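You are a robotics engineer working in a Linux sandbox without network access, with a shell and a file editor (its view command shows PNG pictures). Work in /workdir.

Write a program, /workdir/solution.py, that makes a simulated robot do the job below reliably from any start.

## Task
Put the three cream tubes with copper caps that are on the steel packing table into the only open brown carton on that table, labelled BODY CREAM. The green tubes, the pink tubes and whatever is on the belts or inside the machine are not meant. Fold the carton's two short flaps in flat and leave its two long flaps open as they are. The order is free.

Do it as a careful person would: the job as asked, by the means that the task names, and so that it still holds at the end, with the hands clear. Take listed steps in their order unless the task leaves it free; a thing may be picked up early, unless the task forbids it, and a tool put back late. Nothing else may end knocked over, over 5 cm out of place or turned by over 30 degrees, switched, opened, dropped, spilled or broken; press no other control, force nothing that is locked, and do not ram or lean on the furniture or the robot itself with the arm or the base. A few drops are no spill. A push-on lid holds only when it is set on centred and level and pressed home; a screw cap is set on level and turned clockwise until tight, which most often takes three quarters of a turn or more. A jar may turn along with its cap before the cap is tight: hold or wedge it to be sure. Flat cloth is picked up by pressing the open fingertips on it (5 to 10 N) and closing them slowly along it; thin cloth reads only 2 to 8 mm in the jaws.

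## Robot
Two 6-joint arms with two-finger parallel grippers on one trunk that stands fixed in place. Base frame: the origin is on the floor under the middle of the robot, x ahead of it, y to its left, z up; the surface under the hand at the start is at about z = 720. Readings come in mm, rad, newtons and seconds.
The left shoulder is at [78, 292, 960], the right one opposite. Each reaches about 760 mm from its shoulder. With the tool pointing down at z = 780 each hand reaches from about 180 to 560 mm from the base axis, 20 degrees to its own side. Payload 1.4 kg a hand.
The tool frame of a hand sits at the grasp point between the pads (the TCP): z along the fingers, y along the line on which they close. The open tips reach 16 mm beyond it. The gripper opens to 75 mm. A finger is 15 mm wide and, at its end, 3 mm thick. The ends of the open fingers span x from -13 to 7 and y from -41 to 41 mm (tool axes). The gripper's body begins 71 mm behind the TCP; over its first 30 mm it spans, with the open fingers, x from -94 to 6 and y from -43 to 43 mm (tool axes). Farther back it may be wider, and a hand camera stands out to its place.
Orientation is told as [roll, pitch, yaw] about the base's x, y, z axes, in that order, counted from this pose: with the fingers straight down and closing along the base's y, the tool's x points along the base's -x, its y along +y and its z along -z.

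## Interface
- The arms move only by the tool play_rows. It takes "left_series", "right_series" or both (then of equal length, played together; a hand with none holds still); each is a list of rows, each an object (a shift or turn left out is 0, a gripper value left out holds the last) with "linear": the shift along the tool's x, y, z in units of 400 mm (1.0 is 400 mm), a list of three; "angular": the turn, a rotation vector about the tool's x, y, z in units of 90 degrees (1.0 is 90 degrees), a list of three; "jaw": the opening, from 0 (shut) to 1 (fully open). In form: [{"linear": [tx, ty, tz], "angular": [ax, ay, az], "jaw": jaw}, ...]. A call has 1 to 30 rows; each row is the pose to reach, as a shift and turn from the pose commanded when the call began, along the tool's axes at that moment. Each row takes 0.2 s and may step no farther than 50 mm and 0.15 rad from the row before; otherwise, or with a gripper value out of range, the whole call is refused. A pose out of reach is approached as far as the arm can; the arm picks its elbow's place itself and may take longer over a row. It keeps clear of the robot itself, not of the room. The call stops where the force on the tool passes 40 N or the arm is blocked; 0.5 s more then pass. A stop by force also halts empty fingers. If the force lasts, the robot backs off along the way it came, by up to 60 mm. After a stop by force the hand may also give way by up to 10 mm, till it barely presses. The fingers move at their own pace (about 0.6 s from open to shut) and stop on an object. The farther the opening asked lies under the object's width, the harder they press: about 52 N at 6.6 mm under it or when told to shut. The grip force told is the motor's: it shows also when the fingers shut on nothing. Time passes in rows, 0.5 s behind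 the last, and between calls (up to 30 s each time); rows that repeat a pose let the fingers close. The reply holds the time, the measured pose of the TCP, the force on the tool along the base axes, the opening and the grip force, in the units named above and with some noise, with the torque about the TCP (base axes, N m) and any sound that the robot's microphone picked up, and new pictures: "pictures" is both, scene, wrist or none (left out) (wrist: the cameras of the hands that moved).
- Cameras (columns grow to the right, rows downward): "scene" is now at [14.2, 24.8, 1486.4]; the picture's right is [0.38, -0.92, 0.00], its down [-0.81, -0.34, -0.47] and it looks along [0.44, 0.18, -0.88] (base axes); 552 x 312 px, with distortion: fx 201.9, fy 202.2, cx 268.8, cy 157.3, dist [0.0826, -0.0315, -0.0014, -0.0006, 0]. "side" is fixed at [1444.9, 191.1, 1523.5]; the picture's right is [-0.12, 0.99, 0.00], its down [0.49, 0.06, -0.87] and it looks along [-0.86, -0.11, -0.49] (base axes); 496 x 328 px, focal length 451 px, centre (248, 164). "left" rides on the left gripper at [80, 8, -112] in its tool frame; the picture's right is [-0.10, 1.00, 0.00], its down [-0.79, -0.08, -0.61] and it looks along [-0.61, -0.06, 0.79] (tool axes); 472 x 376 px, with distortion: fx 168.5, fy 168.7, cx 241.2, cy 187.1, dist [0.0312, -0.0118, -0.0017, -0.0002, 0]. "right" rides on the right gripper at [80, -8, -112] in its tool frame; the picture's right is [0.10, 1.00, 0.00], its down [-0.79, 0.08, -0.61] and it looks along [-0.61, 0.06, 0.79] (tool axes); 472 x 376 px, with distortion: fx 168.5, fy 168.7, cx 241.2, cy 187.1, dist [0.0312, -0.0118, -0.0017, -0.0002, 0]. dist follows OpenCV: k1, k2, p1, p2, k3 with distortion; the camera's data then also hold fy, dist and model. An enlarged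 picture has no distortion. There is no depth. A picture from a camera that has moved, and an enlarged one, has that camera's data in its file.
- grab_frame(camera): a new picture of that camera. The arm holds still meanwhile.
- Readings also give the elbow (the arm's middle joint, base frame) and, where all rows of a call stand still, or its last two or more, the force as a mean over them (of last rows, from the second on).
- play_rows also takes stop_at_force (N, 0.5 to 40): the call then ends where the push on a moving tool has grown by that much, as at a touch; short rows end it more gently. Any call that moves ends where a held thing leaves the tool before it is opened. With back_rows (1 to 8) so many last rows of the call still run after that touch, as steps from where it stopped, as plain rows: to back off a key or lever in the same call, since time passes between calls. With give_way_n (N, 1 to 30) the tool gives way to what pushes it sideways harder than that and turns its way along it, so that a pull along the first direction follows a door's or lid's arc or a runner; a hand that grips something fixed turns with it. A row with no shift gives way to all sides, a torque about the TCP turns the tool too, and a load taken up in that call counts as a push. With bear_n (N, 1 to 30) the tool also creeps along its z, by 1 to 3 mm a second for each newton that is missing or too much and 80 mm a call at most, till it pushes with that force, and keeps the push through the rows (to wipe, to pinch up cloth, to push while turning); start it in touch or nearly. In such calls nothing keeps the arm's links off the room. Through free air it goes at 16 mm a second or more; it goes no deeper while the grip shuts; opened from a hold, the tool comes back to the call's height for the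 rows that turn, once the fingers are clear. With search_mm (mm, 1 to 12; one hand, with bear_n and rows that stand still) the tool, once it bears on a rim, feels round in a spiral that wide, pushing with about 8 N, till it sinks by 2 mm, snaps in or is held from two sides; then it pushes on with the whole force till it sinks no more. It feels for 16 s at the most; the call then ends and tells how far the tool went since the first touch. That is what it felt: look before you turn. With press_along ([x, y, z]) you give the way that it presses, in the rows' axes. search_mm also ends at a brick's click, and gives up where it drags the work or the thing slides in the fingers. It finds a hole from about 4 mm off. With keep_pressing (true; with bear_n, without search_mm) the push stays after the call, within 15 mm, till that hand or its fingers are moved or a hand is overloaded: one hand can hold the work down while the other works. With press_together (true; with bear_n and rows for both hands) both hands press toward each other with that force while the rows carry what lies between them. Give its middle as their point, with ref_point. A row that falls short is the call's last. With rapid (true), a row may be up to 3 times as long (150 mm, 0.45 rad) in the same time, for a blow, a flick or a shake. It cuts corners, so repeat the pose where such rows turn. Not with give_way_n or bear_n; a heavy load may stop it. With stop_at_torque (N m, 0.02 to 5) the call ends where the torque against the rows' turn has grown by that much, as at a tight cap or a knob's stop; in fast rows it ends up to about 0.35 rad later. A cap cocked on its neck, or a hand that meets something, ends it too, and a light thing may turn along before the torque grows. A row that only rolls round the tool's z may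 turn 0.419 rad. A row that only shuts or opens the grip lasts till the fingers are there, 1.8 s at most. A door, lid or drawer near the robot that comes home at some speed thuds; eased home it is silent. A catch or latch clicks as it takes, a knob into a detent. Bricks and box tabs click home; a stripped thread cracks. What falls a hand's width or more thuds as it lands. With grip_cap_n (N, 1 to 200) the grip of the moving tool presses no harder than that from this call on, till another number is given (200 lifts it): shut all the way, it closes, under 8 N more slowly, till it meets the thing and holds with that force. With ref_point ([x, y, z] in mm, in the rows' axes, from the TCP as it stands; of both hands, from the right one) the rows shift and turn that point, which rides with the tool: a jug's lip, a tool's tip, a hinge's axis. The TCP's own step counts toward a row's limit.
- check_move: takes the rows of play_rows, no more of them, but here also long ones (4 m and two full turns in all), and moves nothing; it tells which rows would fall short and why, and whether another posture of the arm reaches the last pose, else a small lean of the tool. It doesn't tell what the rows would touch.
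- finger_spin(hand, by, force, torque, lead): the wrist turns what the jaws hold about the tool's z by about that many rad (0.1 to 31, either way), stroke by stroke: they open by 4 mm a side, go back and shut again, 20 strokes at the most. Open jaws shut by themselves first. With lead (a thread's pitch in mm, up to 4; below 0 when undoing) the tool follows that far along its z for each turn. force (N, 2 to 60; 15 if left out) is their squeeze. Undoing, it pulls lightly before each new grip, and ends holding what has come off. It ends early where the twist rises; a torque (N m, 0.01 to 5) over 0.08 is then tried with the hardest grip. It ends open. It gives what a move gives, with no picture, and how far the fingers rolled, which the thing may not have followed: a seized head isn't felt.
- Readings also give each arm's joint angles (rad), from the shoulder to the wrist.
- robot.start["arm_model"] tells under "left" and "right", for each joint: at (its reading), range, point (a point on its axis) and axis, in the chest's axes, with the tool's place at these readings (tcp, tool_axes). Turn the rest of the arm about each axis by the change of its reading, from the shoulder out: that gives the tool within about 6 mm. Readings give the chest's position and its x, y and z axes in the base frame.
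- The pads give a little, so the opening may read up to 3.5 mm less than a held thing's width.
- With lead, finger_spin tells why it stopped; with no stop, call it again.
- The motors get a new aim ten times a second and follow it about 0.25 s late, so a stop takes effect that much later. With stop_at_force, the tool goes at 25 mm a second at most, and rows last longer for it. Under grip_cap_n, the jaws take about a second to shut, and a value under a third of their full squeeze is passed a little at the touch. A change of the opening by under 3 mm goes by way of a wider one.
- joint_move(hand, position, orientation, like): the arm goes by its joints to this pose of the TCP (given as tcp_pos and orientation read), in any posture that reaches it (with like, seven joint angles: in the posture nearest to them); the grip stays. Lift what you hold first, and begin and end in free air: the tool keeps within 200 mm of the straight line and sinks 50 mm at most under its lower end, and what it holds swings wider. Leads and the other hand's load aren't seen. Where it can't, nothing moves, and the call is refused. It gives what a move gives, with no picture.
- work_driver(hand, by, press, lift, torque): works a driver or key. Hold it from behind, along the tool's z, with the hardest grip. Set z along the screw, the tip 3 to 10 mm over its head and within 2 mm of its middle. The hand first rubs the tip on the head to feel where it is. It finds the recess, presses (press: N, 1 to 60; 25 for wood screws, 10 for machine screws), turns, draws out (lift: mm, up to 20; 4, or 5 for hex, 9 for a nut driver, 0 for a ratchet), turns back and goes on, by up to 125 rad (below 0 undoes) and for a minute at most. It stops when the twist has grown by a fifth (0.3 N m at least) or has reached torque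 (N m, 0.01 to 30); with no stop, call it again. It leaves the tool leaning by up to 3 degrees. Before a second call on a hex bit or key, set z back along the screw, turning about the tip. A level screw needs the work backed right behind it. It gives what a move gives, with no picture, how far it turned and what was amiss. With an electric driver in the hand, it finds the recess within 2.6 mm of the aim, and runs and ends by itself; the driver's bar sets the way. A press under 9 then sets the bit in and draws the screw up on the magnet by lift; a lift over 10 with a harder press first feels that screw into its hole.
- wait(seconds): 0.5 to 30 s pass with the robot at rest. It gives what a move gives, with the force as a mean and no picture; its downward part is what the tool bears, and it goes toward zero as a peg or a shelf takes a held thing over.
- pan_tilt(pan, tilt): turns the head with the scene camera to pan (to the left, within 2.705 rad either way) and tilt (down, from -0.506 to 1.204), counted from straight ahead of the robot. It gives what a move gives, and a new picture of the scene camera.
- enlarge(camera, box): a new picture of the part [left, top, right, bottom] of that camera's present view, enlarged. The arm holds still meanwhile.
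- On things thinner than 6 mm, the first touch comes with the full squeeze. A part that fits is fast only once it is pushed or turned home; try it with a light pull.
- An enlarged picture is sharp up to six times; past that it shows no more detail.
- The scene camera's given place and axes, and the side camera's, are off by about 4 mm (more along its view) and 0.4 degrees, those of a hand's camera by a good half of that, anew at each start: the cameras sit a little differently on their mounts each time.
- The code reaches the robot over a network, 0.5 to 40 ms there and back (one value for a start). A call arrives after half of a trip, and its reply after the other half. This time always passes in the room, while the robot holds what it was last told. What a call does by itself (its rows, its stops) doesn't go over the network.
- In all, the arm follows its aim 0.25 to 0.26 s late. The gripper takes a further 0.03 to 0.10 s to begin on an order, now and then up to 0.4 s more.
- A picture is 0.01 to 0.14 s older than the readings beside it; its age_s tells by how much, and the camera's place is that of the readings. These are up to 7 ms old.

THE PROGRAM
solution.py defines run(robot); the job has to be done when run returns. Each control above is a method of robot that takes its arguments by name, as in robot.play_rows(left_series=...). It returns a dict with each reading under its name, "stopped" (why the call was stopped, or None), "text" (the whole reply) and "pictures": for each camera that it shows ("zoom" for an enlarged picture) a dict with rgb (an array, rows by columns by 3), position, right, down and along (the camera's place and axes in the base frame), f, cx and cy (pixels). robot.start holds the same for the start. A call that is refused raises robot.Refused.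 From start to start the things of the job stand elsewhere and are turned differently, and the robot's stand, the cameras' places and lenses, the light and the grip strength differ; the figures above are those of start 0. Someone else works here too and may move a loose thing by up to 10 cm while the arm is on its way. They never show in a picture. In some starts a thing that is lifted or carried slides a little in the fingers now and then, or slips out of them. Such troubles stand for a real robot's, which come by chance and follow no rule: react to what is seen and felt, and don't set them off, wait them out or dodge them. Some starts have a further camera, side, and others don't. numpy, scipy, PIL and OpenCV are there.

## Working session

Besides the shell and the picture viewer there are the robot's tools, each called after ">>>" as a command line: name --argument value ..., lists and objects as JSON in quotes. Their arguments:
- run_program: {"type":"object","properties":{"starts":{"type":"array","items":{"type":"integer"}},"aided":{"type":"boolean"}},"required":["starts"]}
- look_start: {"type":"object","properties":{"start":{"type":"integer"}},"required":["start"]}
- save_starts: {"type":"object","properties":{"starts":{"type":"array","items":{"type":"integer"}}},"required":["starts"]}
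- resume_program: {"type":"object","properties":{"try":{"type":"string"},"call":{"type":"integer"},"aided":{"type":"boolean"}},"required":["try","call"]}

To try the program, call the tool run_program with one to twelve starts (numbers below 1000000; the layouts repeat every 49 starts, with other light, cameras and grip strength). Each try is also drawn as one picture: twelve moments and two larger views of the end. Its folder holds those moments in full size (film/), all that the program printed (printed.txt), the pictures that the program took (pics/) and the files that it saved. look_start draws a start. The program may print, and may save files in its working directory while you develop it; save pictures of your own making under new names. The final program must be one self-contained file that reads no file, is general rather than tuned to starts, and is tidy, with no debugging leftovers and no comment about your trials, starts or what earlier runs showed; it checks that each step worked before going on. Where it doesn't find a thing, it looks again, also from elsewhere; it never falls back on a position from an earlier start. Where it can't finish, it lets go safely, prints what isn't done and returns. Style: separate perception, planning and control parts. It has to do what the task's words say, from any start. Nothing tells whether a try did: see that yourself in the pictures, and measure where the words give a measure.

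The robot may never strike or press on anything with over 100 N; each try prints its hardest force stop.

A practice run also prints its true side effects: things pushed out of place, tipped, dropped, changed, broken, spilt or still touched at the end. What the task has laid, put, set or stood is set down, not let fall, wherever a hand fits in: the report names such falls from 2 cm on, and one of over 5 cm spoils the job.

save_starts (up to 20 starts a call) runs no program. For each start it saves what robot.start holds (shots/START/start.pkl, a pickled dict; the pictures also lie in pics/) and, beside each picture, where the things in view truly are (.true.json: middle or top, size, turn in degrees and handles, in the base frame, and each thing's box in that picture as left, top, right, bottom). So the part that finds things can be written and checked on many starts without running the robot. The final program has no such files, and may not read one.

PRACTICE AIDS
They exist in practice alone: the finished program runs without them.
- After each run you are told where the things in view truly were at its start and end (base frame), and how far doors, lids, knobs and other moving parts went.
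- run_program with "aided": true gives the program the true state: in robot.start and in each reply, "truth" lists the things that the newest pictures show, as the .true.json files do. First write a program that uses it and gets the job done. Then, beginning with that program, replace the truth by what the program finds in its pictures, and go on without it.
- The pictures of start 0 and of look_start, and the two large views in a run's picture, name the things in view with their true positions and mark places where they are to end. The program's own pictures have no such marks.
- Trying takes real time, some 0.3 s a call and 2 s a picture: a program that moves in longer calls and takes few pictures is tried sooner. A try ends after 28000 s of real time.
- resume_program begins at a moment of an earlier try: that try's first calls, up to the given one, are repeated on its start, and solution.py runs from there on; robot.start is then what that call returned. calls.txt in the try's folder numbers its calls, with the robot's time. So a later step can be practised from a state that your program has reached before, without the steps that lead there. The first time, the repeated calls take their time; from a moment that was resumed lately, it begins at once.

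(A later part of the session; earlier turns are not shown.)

```bash
cd /workdir && cat src/40_control.py src/50_job.py
```

```text
# ======================================================================================
# Control: the arms
# ======================================================================================

class Setback(Exception):
    """A step did not go as planned; the job looks at the table again and goes on from what it sees."""


class Arm:
    """Moves one arm along true poses, given the bias of its readings that the hand camera has found."""

    FAST, SLOW, TURN_PER_ROW, MAX_ROWS = 32.0, 12.0, 0.12, 30
    GRIP_FORCE, TUBE_WIDTHS = 48.0, (30.0, 56.0)

    def __init__(self, robot, side):
        self.robot, self.side, self.reply = robot, side, robot.start
        self.kinematics = Kinematics(robot.start["arm_model"][side], np.array(robot.start["chest position"]))
        self.bias = np.zeros(6)
        self.hold = None  # the pose of the held tube in the tool frame
        self.way_out = []  # the poses that lead from among the things back into free air
        self.command = self.reading()
        outward = 1.0 if side == "left" else -1.0
        self.parking = Pose([200.0, 520.0 * outward, 1020.0], about("z", 0.9 * outward) @ TOOL_DOWN)

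    def reading(self):
        angles = self.reply[self.side + "_orientation"]
        return Pose(self.reply[self.side + "_tcp_pos"], Rotation.from_euler("xyz", angles).as_matrix() @ TOOL_DOWN)

    def where(self):
        return self.reading().moved(self.bias)

    def lag(self):
        """How far the command lies ahead of the soft arm."""
        return self.reading().step_to(self.command)

    def opening(self):
        return self.reply[self.side + "_opening"]

    def planner(self, scene):
        return Planner(self.kinematics, self.bias, scene)

    def grips_tube(self):
        return self.TUBE_WIDTHS[0] < self.opening() < self.TUBE_WIDTHS[1] and self.reply[self.side + "_grip_force"] > 8

    def view(self):
        picture = self.robot.grab_frame(camera=self.side)["pictures"][self.side]
        view = View(picture, self.reading(), self.bias)
        view.hide_hand(self.opening())
        return view

    def _play(self, commands, opening=None, **options):
        for first in range(0, len(commands), self.MAX_ROWS):
            batch, rows = commands[first:first + self.MAX_ROWS], []
            for command in batch:
                step = self.command.inverse() @ command
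                rows.append({"linear": (step.p / 400).tolist(), "angular": (turn_of(step.R) / (np.pi / 2)).tolist()})
                if opening is not None:
                    rows[-1]["jaw"] = opening / Hand.FULL_OPENING
            self.reply = self.robot.play_rows(**{self.side + "_series": rows}, **options)
            fell_short = "out of reach" in self.reply["text"]
            self.command = self.reading() if self.reply["stopped"] or fell_short else batch[-1]
            if self.hold is not None and not self.grips_tube():
                self.hold = None
                raise Setback(f"the tube slipped out of the {self.side} hand")
            if self.reply["stopped"]:
                raise Setback(f"the {self.side} arm stopped: {self.reply['stopped']}")
            if fell_short and np.linalg.norm(self.command.p - commands[-1].p) > 15:
                raise Setback(f"the {self.side} arm could not reach a pose")

    def move(self, poses, speed=FAST, lag=0.0, opening=None):
        """Goes through the poses in straight lines, the command running ahead by lag."""
        commands = [self.command]
        for pose in poses:
            start, goal = commands[-1], pose.moved(lag - self.bias)
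            step = start.step_to(goal)
            rows = max(np.linalg.norm(step[:3]) / speed, np.linalg.norm(step[3:]) / LEVER / self.TURN_PER_ROW)
            commands += [start.toward(goal, share) for share in np.linspace(0, 1, int(rows) + 2)[1:]]
        self._play(commands[1:], opening)

    def settle_on(self, pose, tolerance=3.0):
        """Makes up for the friction that has kept the arm short of a pose."""
        if np.linalg.norm(self.where().p - pose.p) > tolerance:
            self.move([pose], self.SLOW, np.clip(self.lag(), -10, 10))

    def lower(self, start, goal, beyond, lag):
        """Goes down from start to a little beyond goal in steps; stops where it trails by more than its free lag."""
        length = np.linalg.norm(goal.p - start.p)
        for left in np.r_[np.arange(length - 20, 44, -20), np.arange(32, -beyond - 1, -8)]:
            self.move([goal.toward(start, left / length)], self.SLOW, lag)
            if self.lag()[2] < min(lag[2], 0) - 6:
                return

    def travel(self, scene, goal, opening=None):
        width = max(self.opening(), opening or 0.0)
        self.move(self.planner(scene).route(self.where(), goal, width, self.hold), opening=opening)

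    def set_jaws(self, opening):
        self._play([self.command], opening, grip_cap_n=self.GRIP_FORCE)

    def let_go(self):
        self.hold = None
        self.set_jaws(min(self.opening() + 11, Hand.FULL_OPENING))

    def withdraw(self):
        """Leaves by the way that it came, from where it has got to."""
        way_out, self.way_out = self.way_out, []
        ahead = [pose for pose in way_out[:-1] if pose.p[2] > self.where().p[2] + 5] + way_out[-1:]
        if ahead:
            self.move(ahead, 1.5 * self.SLOW)

    def park(self, scene):
        """Goes out of the head camera's view; the closing joint move renews the known command."""
        self.withdraw()
        if np.linalg.norm(self.reading().p - self.parking.p) < 25:
            return
        self.travel(scene, self.parking.moved(self.bias))
        angles = Rotation.from_matrix(self.parking.R @ TOOL_DOWN).as_euler("xyz")
        self.reply = self.robot.joint_move(hand=self.side, position=self.parking.p.tolist(), orientation=angles.tolist(),
                                           like=list(self.reply[self.side + "_joint angles"]))
        self.command, self.bias = self.parking, np.zeros(6)
# ======================================================================================
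# The job: look, choose a step, do it, check it
# ======================================================================================

class Job:
    """Looks at the table before every step, so that it can go on from whatever has happened."""

    MAX_STEPS, MAX_TRIES = 30, 4
    FLAT, SPREAD = np.radians(90.0), np.radians(-80.0)
    FLAT_ENOUGH, STILL_OPEN = np.radians(6.0), np.radians(9.0)
    FIRST_LOOK, NEXT_LOOK = np.array([6.0, 6, 6, 5.5, 5.5, 5.5]), np.full(6, 3.0)  # how unsure the hand's pose is
    EASY = 70.0  # the cost of a plan that keeps well clear of everything

    def __init__(self, robot):
        self.head = Head(robot)
        self.arms = [Arm(robot, side) for side in ("left", "right")]
        self.scene = Scene(None, [])
        self.filled = []  # the slots that hold a tube
        self.carried = None  # the transfer under way
        self.open_flaps = None  # the flaps' angles as they were found
        self.tries = Counter()
        self.pick_spots = []  # where a tube has been reached for

    def free_slots(self):
        return [slot for slot in SLOTS if slot not in self.filled]

    def carrier(self):
        return next((arm for arm in self.arms if arm.hold is not None), None)

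    def tubes_on_table(self):
        return len(self.free_slots()) - bool(self.carrier())

    def worth_trying(self, point):
        tried = sum(np.linalg.norm(spot - point) < 15 for spot in self.pick_spots)
        return tried < self.MAX_TRIES and any(arm.kinematics.covers(point) for arm in self.arms)

    def may_try(self, what, limit=MAX_TRIES):
        self.tries[what] += 1
        return self.tries[what] <= limit

    # ---- looking

    def survey(self):
        """Finds the carton and the loose tubes with the head camera, turning it if any of them is missing."""
        for arm in self.arms:
            arm.park(self.scene)
        carton, loose = None, []
        for area in Head.AREAS:
            view = self.head.table_view(area)
            carton = carton or self.head.locate_carton(view, self.scene.carton)
            loose = distinct(loose + find_tubes(view, carton, self.worth_trying))
            if carton and len(loose) >= self.tubes_on_table():
                break
        if not carton:
            raise Setback("the open carton is not to be seen")
        self.scene = Scene(carton, loose)
        if self.open_flaps is None:
            self.open_flaps = carton.flaps
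        while self.filled and len(loose) > self.tubes_on_table():
            self.filled.pop()

    def search(self):
        """Looks beside, behind and into the carton with the hands' cameras for a tube that the head misses."""
        middle = self.scene.carton.pose.p
        nearer = min(self.arms, key=lambda arm: np.linalg.norm(arm.kinematics.base - middle))
        for arm, offset in ((nearer, [0, 0, 0]), (self.arms[0], [60, 250, 0]), (self.arms[1], [60, -250, 0])):
            arm.travel(self.scene, arm.planner(self.scene).lookout(middle + offset), Hand.FULL_OPENING)
            view = self.aim_at_carton(arm, self.FIRST_LOOK)
            self.scene.loose = find_tubes(view, self.scene.carton, self.worth_trying)
            if not self.scene.loose and not any(offset):
                if carton_filling(view, self.scene.carton) > 0.3 * len(self.filled) + 0.1:
                    self.filled.append(self.carried.slot if self.carried else self.free_slots()[0])
                    return
            arm.park(self.scene)
            if self.scene.loose:
                return

    @staticmethod
    def adopt(arm, view, fit, what):
        """Takes over the hand's bias from a fit, unless the thing has been moved."""
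        if fit.support < 0.55 or fit.count < 20 or np.linalg.norm(fit.x[:3]) > 22:
            raise Setback(f"{what} is not where it was")
        arm.bias = view.bias = arm.bias + fit.x[:6]

    def aim_at_tube(self, arm, tube, spread):
        view = arm.view()
        tube, fit = fit_lying_tube(view, tube, self.scene.carton, spread, 1.5, 36)
        self.adopt(arm, view, fit, "the tube")
        return tube

    def aim_at_carton(self, arm, spread, flap=None):
        """Corrects the hand's bias by the carton, and measures the held tube or the flap that is being pushed."""
        view, carton, pushed = arm.view(), self.scene.carton, np.arange(4) == flap
        if arm.hold is not None:
            self.measure_hold(arm, view)
            view.hide_held(arm.hold)
        found, fit = fit_carton(view, carton, spread, 0.3, np.where(pushed, 0.14, 0.03), 36, np.flatnonzero(pushed))
        self.adopt(arm, view, fit, "the carton")
        self.scene.carton = Carton(carton.x, carton.y, carton.heading, np.where(pushed, found.flaps, carton.flaps))
        return view

    @staticmethod
    def measure_hold(arm, view):
        hold, fit = fit_held_tube(view, arm.hold)
        if fit.support < 0.5:
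            raise Setback("the tube has shifted in the fingers")
        arm.hold = hold

    # ---- tubes

    def pick(self, arm, plan):
        tube = plan.tube
        self.pick_spots.append(tube.p)
        far, _, _ = arm.planner(self.scene).approach(tube, plan.grasp)
        arm.travel(self.scene, far, Grasp.OPENING)
        tube = self.aim_at_tube(arm, tube, self.FIRST_LOOK)
        far, near, _ = arm.planner(self.scene).approach(tube, plan.grasp)
        arm.way_out = [far]
        arm.move([near], Arm.SLOW)
        tube = self.aim_at_tube(arm, tube, self.NEXT_LOOK)
        far, near, grip = arm.planner(self.scene).approach(tube, plan.grasp)
        arm.way_out, lag = [near, far], arm.lag()
        arm.move([near, grip], Arm.SLOW, lag)
        arm.settle_on(grip)
        arm.set_jaws(0.0)
        if not arm.grips_tube():
            arm.set_jaws(Grasp.OPENING)
            raise Setback("the fingers missed the tube")
        arm.hold, self.carried = arm.where().inverse() @ tube, plan
        self.scene.loose.remove(plan.tube)
        arm.withdraw()
        self.measure_hold(arm, arm.view())

    def place(self, arm):
        slot, cap_end = self.carried.slot, self.carried.cap_end

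        def poses():
            return arm.planner(self.scene).descent(arm.hold, slot, cap_end)[1:]

        arm.travel(self.scene, poses()[0])
        self.aim_at_carton(arm, self.FIRST_LOOK)
        hover, entry, _ = poses()
        arm.way_out = [hover]
        arm.move([hover.toward(entry, 0.3), entry], Arm.SLOW)
        self.aim_at_carton(arm, self.NEXT_LOOK)
        hover, entry, rest = poses()
        arm.way_out = [rest.toward(entry, 0.3), entry, hover]
        arm.lower(entry, rest, slot.lift + 8, arm.lag())
        height = (arm.where() @ arm.hold).p[2] - Carton.FLOOR_Z - Tube.REST_HEIGHT
        if height > 26 + 16 * len(self.filled):
            raise Setback("the tube did not get down into the carton")
        arm.let_go()
        arm.withdraw()
        if carton_filling(self.aim_at_carton(arm, self.NEXT_LOOK), self.scene.carton) > 0.06:
            self.filled.append(slot)
            self.carried = None

    def put_back(self, arm):
        high, rest = arm.planner(self.scene).set_down(arm.hold, self.carried.tube)
        arm.travel(self.scene, high)
        arm.way_out = [high]
        arm.lower(high, rest, 16, arm.lag())
        arm.let_go()
        arm.withdraw()
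        self.carried = None

    def go_on_carrying(self, arm):
        """Finds a new way into the carton for a tube that is still held, or lays it down to be gripped anew."""
        self.measure_hold(arm, arm.view())
        planner, lift = arm.planner(self.scene), min(slot.lift for slot in self.free_slots())
        ways = [(planner.descent(arm.hold, slot, cap_end)[0], slot, cap_end)
                for slot in self.free_slots() if slot.lift == lift for cap_end in (0, 1)]
        cost, self.carried.slot, self.carried.cap_end = min(ways, key=lambda way: way[0])
        if cost < 2 * self.EASY and self.may_try(("carry", id(self.carried)), 1):
            self.place(arm)
        else:
            self.put_back(arm)

    def pack_next(self):
        """Packs one tube, or first spreads a short flap wider if that makes room for the hand's camera."""
        cost, arm, plan = plan_packing(self.arms, self.scene, self.free_slots())
        for side in (0, 1):
            if cost > self.EASY and self.scene.carton.flaps[side] > self.SPREAD + 0.3 and self.tries["spread", side] < 2:
                roomier = Scene(self.scene.carton.with_flap(side, self.SPREAD), self.scene.loose)
                if plan_packing(self.arms, roomier, self.free_slots())[0] < 0.7 * cost:
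                    self.tries["spread", side] += 1
                    return self.swing(side, self.SPREAD)
        self.pick(arm, plan)
        self.place(arm)

    # ---- flaps

    def swing(self, side, target):
        """Pushes a flap round its hinge with the shut fingers; the last steps go by its measured angle."""
        plan, arm = plan_swing(self.arms, self.scene, side, target)

        def planner():
            return arm.planner(self.scene)

        def left_to_go():
            return plan.way * (target - self.scene.carton.flaps[side])

        arm.set_jaws(0.0)
        arm.travel(self.scene, planner().swing_lead_in(plan)[0])
        self.aim_at_carton(arm, self.FIRST_LOOK, side)
        back, beside = planner().swing_lead_in(plan)
        arm.way_out = [back]
        arm.move([back, beside], Arm.SLOW)
        self.aim_at_carton(arm, self.NEXT_LOOK, side)
        for push in range(8):
            now, left = self.scene.carton.flaps[side], left_to_go()
            if left < np.radians(2):
                break
            goal = now + plan.way * (min(left - 0.3, 1.0) if left > 0.5 else left - 0.1 if left > 0.2 else left)
            path = planner().swing_path(plan, now, goal)
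            slack = path[0].step_to(arm.where()) if push and left <= 0.5 else np.zeros(6)
            if np.linalg.norm(slack[:3]) > 18:
                raise Setback("the flap does not follow the fingers")
            contact, normal = planner().swing_contact(plan, goal)
            arm.way_out = [contact.shifted(30 * normal), contact.shifted(30 * normal + 25 * UP)]
            arm.move(path[1:] if push else path, Arm.SLOW, slack + arm.lag() * slack.any())
            self.scene.carton = self.scene.carton.with_flap(side, goal)
            self.aim_at_carton(arm, self.NEXT_LOOK, side)
        arm.withdraw()

    def flaps_amiss(self):
        """The flaps that do not stand as they should in the end, with the angles that they should have."""
        flaps = self.scene.carton.flaps
        return ([(side, self.open_flaps[side]) for side in (2, 3)
                 if abs(flaps[side] - self.open_flaps[side]) > self.STILL_OPEN]
                + [(side, self.FLAT) for side in (0, 1) if abs(flaps[side] - self.FLAT) > self.FLAT_ENOUGH])

    # ---- the whole

    def step(self):
        """Does the next thing that the table calls for; False when nothing is left to try."""
        self.survey()
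        if self.carrier():
            self.go_on_carrying(self.carrier())
            return True
        if self.free_slots() and not self.scene.loose and self.may_try(("search", len(self.filled)), 2):
            self.search()
            if not self.scene.loose:
                return True
        amiss = [(side, angle) for side, angle in self.flaps_amiss() if self.tries["flap", side] < self.MAX_TRIES]
        amiss = [(side, angle) for side, angle in amiss if side >= 2 or not self.scene.loose]
        if amiss:
            side, angle = min(amiss, key=lambda flap: (flap[0] < 2, plan_swing(self.arms, self.scene, *flap)[0].cost))
            self.tries["flap", side] += 1
            self.swing(side, angle)
        elif self.scene.loose:
            self.pack_next()
        else:
            return False
        return True

    def work(self):
        for _ in range(self.MAX_STEPS):
            try:
                if not self.step():
                    break
            except (Setback, self.head.robot.Refused) as setback:
                print(f"Looking again: {setback}")

    def finish(self):
        """Lays down what is still held and takes the hands clear."""
        for arm in self.arms:
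            try:
                if arm.hold is not None:
                    self.put_back(arm)
                arm.park(self.scene)
            except (Setback, self.head.robot.Refused) as setback:
                print(f"The {arm.side} hand may not be clear: {setback}")

    def report(self):
        undone = [f"{len(self.free_slots())} of the tubes are not known to be in the carton"] * bool(self.free_slots())
        if not self.scene.carton:
            undone.append("the open carton was not found")
        else:
            undone += [f"a {'short' if side < 2 else 'long'} flap stands at {np.degrees(self.scene.carton.flaps[side]):.0f}"
                       f" instead of {np.degrees(angle):.0f} degrees" for side, angle in self.flaps_amiss()]
        print("Not done: " + "; ".join(undone) if undone else "Done: three tubes packed and both short flaps folded in.")


def run(robot):
    job = Job(robot)
    job.work()
    job.finish()
    job.report()
```

```bash
cd /workdir && cat dev_log.py tr.sh logs.py pt.py build.py; ls runs | tail -30
```

```text
import pickle,time,sys,traceback
LOG=[]; MOVES=[]; TAG=['']
np.set_printoptions(precision=1,suppress=True,linewidth=200)
def _things(r,name): return [t for t in r.get('truth',[]) if name in t['name']]
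_play=Arm._play
def _play2(self,commands,opening=None,**o):
    before=self.command
    try: _play(self,commands,opening,**o)
    finally:
        MOVES.append((self.side,[(c.p,c.R) for c in [before]+commands],{k:v for k,v in self.reply.items() if k not in('pictures','truth')}))
        extra=[l for l in self.reply['text'].split('\n') if 'heard' in l or 'reach' in l]
        print(f"      {sys._getframe(2).f_code.co_name} {self.side} t={self.reply['clock']} p={self.where().p} lag={self.lag()[:3]} o={self.opening()} {self.reply['stopped'] or ''} {extra or ''}")
Arm._play=_play2
class Spy:
    def __init__(self,robot): self._r=robot; self.job=None
    def __getattr__(self,n):
        f=getattr(self._r,n)
        if n not in('grab_frame','enlarge','pan_tilt'): return f
        def g(**k):
            r=f(**k); arm=[a for a in self.job.arms if a.side==k.get('camera')]; arm=arm[0] if arm else None
            names=[x.name for x in traceback.extract_stack()[-6:-1]]
            c=self.job.scene.carton
            LOG.append(dict(tag='/'.join(x for x in names if x not in('step','work','run','w','view','_zoom','<module>','_run')),pic=list(r['pictures'].values())[0],truth=r.get('truth',[]),side=arm.side if arm else None,
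              tool=(arm.reading().p,arm.reading().R) if arm else None,opening=arm.opening() if arm else None,bias=arm.bias if arm else None,
              hold=(arm.hold.p,arm.hold.R) if arm and arm.hold is not None else None,carton=(c.x,c.y,c.heading,c.flaps) if c else None))
            if r.get('truth') and (arm or 'measure' in LOG[-1]['tag']):
                print('         TRUE',[(t['name'][:5],t['now']) for t in _things(r,'carton flap')],[t['centre'] for t in _things(r,'cardboard')+_things(r,'body cream')])
            return r
        return g
def _wrap(owner,name,fmt):
    f=getattr(owner,name) if owner else globals()[name]
    def w(*a,**k):
        t=time.process_time(); r=f(*a,**k); s=fmt(r,*a)
        if s: print(s,f'({time.process_time()-t:.1f}s)' if time.process_time()-t>1 else '')
        return r
    if owner: setattr(owner,name,w)
    else: globals()[name]=w
_wrap(None,'fit_carton',lambda r,*a: f"   #{len(LOG)-1} carton {r[0].pose.p[:2]} {np.degrees(r[0].heading):.1f} flaps {np.degrees(r[0].flaps)} +-{np.degrees(r[1].error[9:11])} bias {a[0].bias+r[1].x[:6]} sup {r[1].support:.2f}/{r[1].count}")
_wrap(None,'fit_lying_tube',lambda r,*a: f"   #{len(LOG)-1} tube {r[0].p[:2]} {np.degrees(r[0].heading()):.1f} bias {a[0].bias+r[1].x[:6]} sup {r[1].support:.2f}/{r[1].count}")
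_wrap(None,'fit_held_tube',lambda r,*a: f"   #{len(LOG)-1} held d={r[1].x[6:]} tip {r[0].inward(Hand.TIP[None])[0]} sup {r[1].support:.2f}/{r[1].count}")
_wrap(None,'carton_filling',lambda r,*a: f"   filling {r:.2f}")
_wrap(None,'plan_packing',lambda r,*a: f"PLAN total {r[0]:.0f} flaps {np.degrees(a[1].carton.flaps[:2])} {r[1].side} cost {r[2].cost:.0f} tube {r[2].tube.p[:2]} flip {r[2].grasp.flipped} place {r[2].grasp.place:.0f} pitch {np.degrees(r[2].grasp.pitch):.0f} tilt {np.degrees(r[2].grasp.tilt):.0f} {r[2].slot} end {r[2].cap_end}")
_wrap(None,'plan_swing',lambda r,*a: f"SWINGPLAN side {a[2]} to {np.degrees(a[3]):.0f} {r[1].side} cost {r[0].cost:.0f}")
_wrap(Planner,'descent',lambda r,*a: f"   descent cost {r[0]:.0f} rest {a[0].carton.pose.inward((r[3]@a[1]).p[None])[0]}")
_wrap(Job,'survey',lambda r,j: f"SURVEY carton {j.scene.carton.pose.p[:2]} {np.degrees(j.scene.carton.heading):.1f} flaps {np.degrees(j.scene.carton.flaps)} loose {[t.p[:2].round().tolist() for t in j.scene.loose]} filled {len(j.filled)}")
_wrap(Arm,'lower',lambda r,a,*b: f"   lowered: tube at {(a.where()@a.hold).p}")
_init=Job.__init__
def _init2(self,robot): robot.job=self; _init(self,robot)
Job.__init__=_init2
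_run=run
def run(robot):
    out=sys.stdout; f=open('trace.txt','w'); keep=[]
    class T:
        def write(self,s):
            f.write(s)
            if s.startswith(('Looking','Done','Not done','The ')): keep.append(s)
        def flush(self): f.flush()
    sys.stdout=T()
    try: _run(Spy(robot))
    finally:
        sys.stdout=out; f.close(); print('\n'.join(keep)); pickle.dump((LOG,MOVES),open('log.pkl','wb'))
#!/bin/bash
# tr.sh run from to : condensed trace between two clock values
awk -v a=$2 -v b=$3 '{ if (match($0,/ t=[0-9.]+/)) t=substr($0,RSTART+3,RLENGTH-3)+0; if (t>=a && t<=b) print }' runs/$1/trace.txt | grep -v "sup 0.[0-3].*(0\|^      lower" | sed -E "s/\('(left |right|front|back )', ([-0-9.]+)\)/\1\2/g; s/\.0([],])/\1/g; s/  +/ /g; s/bias \[0\. 0\. 0\. 0\. 0\. 0\.\]//" | cut -c1-${4:-190}
import pickle,numpy as np,cv2
from mont import mont
def log(run): return pickle.load(open(f'/workdir/runs/{run}/log.pkl','rb'))[0]
def moves(run): return pickle.load(open(f'/workdir/runs/{run}/log.pkl','rb'))[1]
def show(run,idx,cols=4,crop=None,scale=1.0):
    L=log(run); ims=[]
    for i in idx:
        im=np.array(L[i]['pic']['rgb'])[...,::-1].copy()
        if crop: im=im[crop[1]:crop[3],crop[0]:crop[2]].copy()
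        cv2.putText(im,f"{i} {L[i]['tag']}",(3,12),0,0.45,(0,0,255)); ims.append(im)
    mont(ims,cols,scale=scale)
from logs import *
from core import *
import core,time
def things(tr,name): return [t for t in tr if name in t['name']]
def truths(run):
    """per log entry: (carton, seen flaps, tubes)"""
    out=[]; carton=None
    for e in log(run):
        tr=e['truth']; c=things(tr,'cardboard'); seen=np.zeros(4,bool)
        if c: c=c[0]; carton=Carton(*c['centre'][:2],np.radians(c['yaw']),carton.flaps if carton else (Carton.OPEN,)*4)
        elif carton: carton=Carton(carton.x,carton.y,carton.heading,carton.flaps)
        if carton:
          for f in things(tr,'carton flap'):
            k=np.argmax(Carton.OUTWARD@carton.pose.inward(np.array([f['pivot']]))[0]); carton.flaps[k]=np.radians(f['now']); seen[k]=True
        tubes=[]
        for t in things(tr,'body cream'):
            P=np.array(t['centre']); caps=[np.array(k['centre']) for k in things(tr,'tube cap') if abs(np.linalg.norm(np.array(k['centre'])-P)-79.5)<2]
            if not caps: continue
            d=unit(caps[0]-P)
            tubes.append(Pose(P+6*d,about('z',np.arctan2(d[1],d[0]))@about('y',-np.arcsin(d[2]))))
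        out.append((e,carton,seen,tubes))
    return out
def mkview(e,bias=np.zeros(6)):
    v=View(e['pic'],Pose(*e['tool']) if e['tool'] else None,bias)
    if e['tool']: v.hide_hand(e['opening'])
    return v
def draw(e,view,outline,x,scale=2,text=''):
    im=np.array(e['pic']['rgb'])[...,::-1].copy(); im[view.clear<0.5]=im[view.clear<0.5]//2+np.array([50,0,0],np.uint8)
    im=cv2.resize(im,None,fx=scale,fy=scale,interpolation=cv2.INTER_CUBIC)
    if outline is not None and len(outline.stuff):
        px=outline.locate(x[None])[0]; ev,seen=outline.evidence(view,px,1)
        for p,n,g,s in zip(px,outline.inward,ev.max(1),seen[:,1]):
            q=(p+0.5)*scale-0.5; t=n[::-1]*[1,-1]*2*scale
            cv2.line(im,tuple((q-t).round().astype(int)),tuple((q+t).round().astype(int)),(255,0,0) if not s else (0,int(255*min(1,g*1.5)),int(255*(1-min(1,g*1.5)))),1)
    cv2.putText(im,text,(3,14),0,0.5,(0,0,255)); return im
HAND=np.r_[6,6,6,5,5,5.]
import glob,sys
def source():
    return '\n\n'.join(open(f).read().rstrip('\n')+'\n' for f in sorted(glob.glob('/workdir/src/*.py')))
if __name__=='__main__':
    s=source()
    open('/workdir/core.py','w').write(s)
    if len(sys.argv)>1:
        if sys.argv[1]!='final': s+='\n\n'+open(sys.argv[1]).read()
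        open('/workdir/solution.py','w').write(s)
005_start5
006_start0
007_start0
008_start21
009_start0
010_start0
011_start0
012_start0
012_start21
013_start21
013_start6
014_start10
014_start12
014_start15
014_start26
014_start3
014_start31
014_start36
014_start43
014_start45
014_start47
014_start48
014_start8
015_start0
015_start12
015_start26
015_start45
015_start48
015_start6
016_start0
```

```bash
cd /workdir && ./tr.sh 015_start26 0 170 200
```

```text
 travel left t=2.7 p=[ 199.4 518.1 1020. ] lag=[0.6 1.9 0. ] o=75.0 
 travel right t=8.1 p=[ 198.5 -518.7 1020.9] lag=[ 1.5 -1.3 -0.9] o=75.0 
 #1 carton [439.8 97.5] 77.3 flaps [-35.9 -37.3 -36.6 -35.7] +-[2.1 1.4]  sup 0.91/160 
 #1 carton [437.7 93.7] 5.2 flaps [-35. -33.9 -34.5 -35.7] +-[3.3 1.8]  sup 0.32/164 
 #1 carton [439.6 100.5] -31.5 flaps [-34.8 -34.3 -35. -34.9] +-[3.1 1.7]  sup 0.33/161 
 #1 carton [538.3 50.9] -11.5 flaps [-34.9 -37.1 -35. -35.3] +-[3.4 1.6]  sup 0.33/158 
 #1 carton [417.1 78. ] -15.4 flaps [-34.4 -30. -34.7 -36.5] +-[2.9 1.6]  sup 0.41/159 
 #1 carton [722.7 -12.1] -9.4 flaps [-35. -34.4 -34.6 -34.9] +-[3.4 2. ]  sup 0.25/157 
 TRUE [left -35, right-35] [[435, 91, 777], [480, 304, 730], [420, -257, 730], [560, -256, 730]]
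 #2 carton [439.8 97.2] 77.3 flaps [-36.7 -37.7 -36. -36.7] +-[1.3 0.8]  sup 0.89/160 
 #2 tube [ 423.1 -255.7] -90.4  sup 0.89/69 
 #2 tube [ 563.8 -255.8] -90.7  sup 0.90/66 
 #2 tube [487.5 307.2] -90.4  sup 0.98/40 
SURVEY carton [439.8 97.2] 77.3 flaps [-36.7 -37.7 -36. -36.7] loose [[423, -256], [564, -256], [487, 307]] filled 0 (4.2s)
PLAN total 101 flaps [-36.7 -37.7] right cost 72 tube [ 563.8 -255.8] flip False place 44 pitch 15 tilt 5 Slot(lane=34, lift=0.0) end 1 (23.2s)
PLAN total 87 flaps [-80. -37.7] right cost 71 tube [ 563.8 -255.8] flip False place 44 pitch 14 tilt 7 Slot(lane=-34, lift=0.0) end 1 (23.0s)
PLAN total 29 flaps [-36.7 -80. ] left cost 20 tube [487.5 307.2] flip False place 42 pitch -31 tilt -9 Slot(lane=34, lift=0.0) end 0 (30.7s)
SWINGPLAN side 1 to -80 right cost 0 (1.4s)
 swing right t=44.2 p=[ 199.4 -520.2 1020.1] lag=[ 0.6 0.2 -0.1] o=0.0 
 travel right t=49.9 p=[416.4 -11. 944.3] lag=[-0.4 -1. -3.8] o=0.0 
 TRUE [left -35, right-35, back -35, front-35] [[435, 91, 777], [480, 304, 730], [420, -257, 730], [560, -256, 730]]
 #3 carton [439.8 97.2] 77.3 flaps [-36.7 -36.7 -36. -36.4] +-[1.7 1.6] bias [ 6.2 -1.4 2.8 0.2 4.6 -2.2] sup 0.89/116 
 swing right t=52.1 p=[418.2 -10.8 900.4] lag=[-1.1 0.3 0.4] o=0.0 
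 TRUE [left -35, right-35, back -35, front-35] [[435, 91, 777], [480, 304, 730], [420, -257, 730], [560, -256, 730]]
 #4 carton [439.8 97.2] 77.3 flaps [-36.7 -36.7 -36. -36.7] +-[1.7 1.8] bias [ 6.9 -2.1 2.9 -0.1 5.4 -2.2] sup 0.88/88 
 swing right t=54.4 p=[410. -37.9 869.8] lag=[ 0.7 -1.1 4.7] o=0.0 
 TRUE [left -35, right-72.2, front-35, back -35] [[435, 90, 777], [480, 304, 730], [420, -257, 730], [560, -256, 730]]
 #5 carton [439.8 97.1] 77.3 flaps [-36.7 -65.8 -36.1 -36.7] +-[1.7 5.8] bias [ 5.8 0.9 3.3 -1. 6.3 -1.9] sup 0.83/66 
 swing right t=55.8 p=[407.6 -38.1 862.3] lag=[ 1.3 -1.1 4.8] o=0.0 
 TRUE [left -35, right-81.3, front-35, back -35] [[435, 90, 777], [480, 304, 730], [420, -257, 730], [560, -256, 730]]
 #6 carton [439.8 97.2] 77.3 flaps [-36.7 -77.6 -36.1 -36.6] +-[1.7 4.3] bias [ 5.6 1.1 4.1 -1.3 6.3 -1.8] sup 0.85/67 
 swing right t=56.9 p=[406.9 -39.1 861. ] lag=[ 1.6 -0.5 4.6] o=0.0 
 TRUE [left -35, right-83.6, front-35, back -35] [[435, 90, 777], [480, 304, 730], [420, -257, 730], [560, -256, 730]]
 #7 carton [439.8 97.2] 77.3 flaps [-36.7 -81.3 -36. -36.6] +-[1.7 3.7] bias [ 5.4 1.2 4.2 -1.4 6.2 -1.9] sup 0.85/67 
 withdraw right t=58.7 p=[408.3 -40. 905.9] lag=[2.2 0.1 7.3] o=0.0 
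 travel right t=63.6 p=[ 204.6 -516. 1020.8] lag=[ 0.8 -2.8 3.4] o=0.0 
 TRUE [left -35, right-83.6] [[435, 90, 777], [480, 304, 730], [420, -257, 730], [560, -256, 730]]
 #9 carton [439.5 96.1] 77.3 flaps [-37. -84.1 -35.9 -37.1] +-[1.2 2. ]  sup 0.88/159 
 #9 tube [ 423.1 -255.7] -90.4  sup 0.89/69 
 #9 tube [ 563.8 -255.8] -90.7  sup 0.90/66 
 #9 tube [487.5 307.2] -90.4  sup 0.98/40 
SURVEY carton [439.5 96.1] 77.3 flaps [-37. -84.1 -35.9 -37.1] loose [[423, -256], [564, -256], [487, 307]] filled 0 (4.2s)
PLAN total 26 flaps [-37. -84.1] left cost 20 tube [487.5 307.2] flip False place 42 pitch -31 tilt -8 Slot(lane=34, lift=0.0) end 0 (50.3s)
 travel left t=98.9 p=[493. 294.4 836. ] lag=[ 1.2 -3.6 -4.1] o=59.9 
 TRUE [left -35, right-83.6, back -35, front-35] [[435, 90, 777], [480, 304, 730], [420, -257, 730], [560, -256, 730]]
 #10 tube [487.3 306.9] -90.5 bias [ 3.4 3.9 -1.8 3.6 -2.3 3.5] sup 0.96/70 
 pick left t=100.8 p=[494.4 282.9 783.2] lag=[-3.4 -3.7 -6.2] o=59.9 
 TRUE [left -35, right-83.6, back -35, front-35] [[435, 90, 777], [480, 304, 730], [420, -257, 730], [560, -256, 730]]
 #11 tube [486.9 306.6] -90.6 bias [ 4.9 5.5 -2.3 4.4 -3.2 3.5] sup 0.86/67 
 pick left t=102.7 p=[486.7 265.5 741. ] lag=[-3. -4.1 -6.7] o=59.7 
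 pick left t=103.8 p=[486.2 264.6 740.3] lag=[-2.5 -3.2 -6. ] o=41.5 
 withdraw left t=105.7 p=[490.4 289.4 818.5] lag=[ 3.2 0.8 13.4] o=41.3 
 TRUE [left -35, right-83.6, back -35, front-35] [[435, 90, 777], [486, 327, 807], [420, -257, 730], [560, -256, 730]]
 #12 held d=[ 1.5 -1.2 2.8 1.1 2.6 -2. ] tip [48.4 -3.4 -7.5] sup 0.79/36 
 descent cost 10 rest [ 1.2 11.9 24.5] 
 travel left t=115.0 p=[442. 136.5 939.1] lag=[1. 0.1 2. ] o=40.4 
 TRUE [left -35, right-83.6, front-35, back -35] [[435, 90, 777], [427, 91, 933], [420, -257, 730], [560, -256, 730]]
 #13 held d=[ 0.6 1.1 0.8 -1.5 -0.3 1.1] tip [47.5 -2. -7.2] sup 0.79/31 
 #13 carton [439.5 96.1] 77.3 flaps [-36.6 -84.1 -36. -37.1] +-[1.1 1.7] bias [ 4.9 9.5 -2.1 0.7 -1.1 4.3] sup 0.94/77 
 descent cost 11 rest [ 1.3 12.1 25.4] (1.2s)
 place left t=118.8 p=[442.3 134.9 872.3] lag=[-0.8 1.5 -2.1] o=40.4 
 TRUE [left -35, right-83.6, front-35, back -35] [[435, 90, 777], [427, 84, 865], [420, -257, 730], [560, -256, 730]]
 #14 held d=[ 0.8 0.3 -0.7 0.2 2.1 -0.3] tip [46.9 -1.9 -8.3] sup 0.77/30 
 #14 carton [439.5 96.1] 77.3 flaps [-36.6 -84.1 -35.9 -37. ] +-[0.9 1.7] bias [ 4.6 9.7 -1.4 0. -0.8 3.6] sup 0.92/89 
 descent cost 10 rest [ 1.3 11.5 24.5] 
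 lowered: tube at [428. 99.2 748.5] 
 let_go left t=128.9 p=[437.2 137.4 748.8] lag=[-0.9 2.5 -9.5] o=51.9 
 withdraw left t=131.8 p=[441.2 137.1 931.3] lag=[ 0.6 -1.2 9.2] o=51.9 
 TRUE [left -35, right-83.5, front-35, back -62.3] [[435, 90, 777], [419, 87, 736], [420, -257, 730], [560, -256, 730]]
 #15 carton [439.5 96.1] 77.3 flaps [-37.1 -84.1 -36.1 -37.2] +-[1.1 1.7] bias [ 5.2 10.9 -2. -0.4 -0.8 4.4] sup 0.80/87 
 filling 0.36 
 travel left t=138.4 p=[ 204.7 529.3 1016.4] lag=[0.5 1.6 1.6] o=51.9 
 TRUE [left -35, right-83.5] [[435, 90, 777], [419, 87, 736], [420, -257, 730], [560, -256, 730]]
 #17 carton [439.8 95.8] 77.3 flaps [-37.5 -85. -36.1 -39.9] +-[1.3 2.1]  sup 0.83/159 
 #17 tube [ 423.1 -255.7] -90.3  sup 0.90/69 
 #17 tube [ 563.8 -255.4] -90.7  sup 0.90/66 
SURVEY carton [439.8 95.8] 77.3 flaps [-37.5 -85. -36.1 -39.9] loose [[423, -256], [564, -255]] filled 1 (3.8s)
PLAN total 7 flaps [-37.5 -85. ] right cost 5 tube [ 563.8 -255.4] flip False place 42 pitch 5 tilt 6 Slot(lane=-34, lift=0.0) end 1 (16.1s)
 travel right t=164.8 p=[ 560.5 -304.3 841. ] lag=[-2.5 0.8 -6.4] o=59.9 
 TRUE [left -35, right-83.5, back -62.3] [[435, 90, 777], [419, 87, 736], [420, -257, 730], [560, -256, 730]]
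 #18 tube [ 564. -255.4] -90.6 bias [-2.9 0.2 0.7 3.3 2.8 -1.7] sup 0.96/74 
 pick right t=166.6 p=[ 563. -302.1 784.4] lag=[-1.8 1.1 -6.7] o=59.9 
 TRUE [left -35, right-83.5, back -62.3] [[435, 90, 777], [419, 87, 736], [420, -257, 730], [560, -256, 730]]
 #19 tube [ 563.7 -255.3] -90.7 bias [-1.9 -0.4 0.3 3.7 2.5 -1.7] sup 0.98/72 
 pick right t=168.3 p=[ 561.7 -300. 742.3] lag=[-0.7 1.8 -9.1] o=60.2 
 pick right t=169.7 p=[ 563.2 -299.8 742.1] lag=[-2.2 1.6 -8.9] o=40.8 
```

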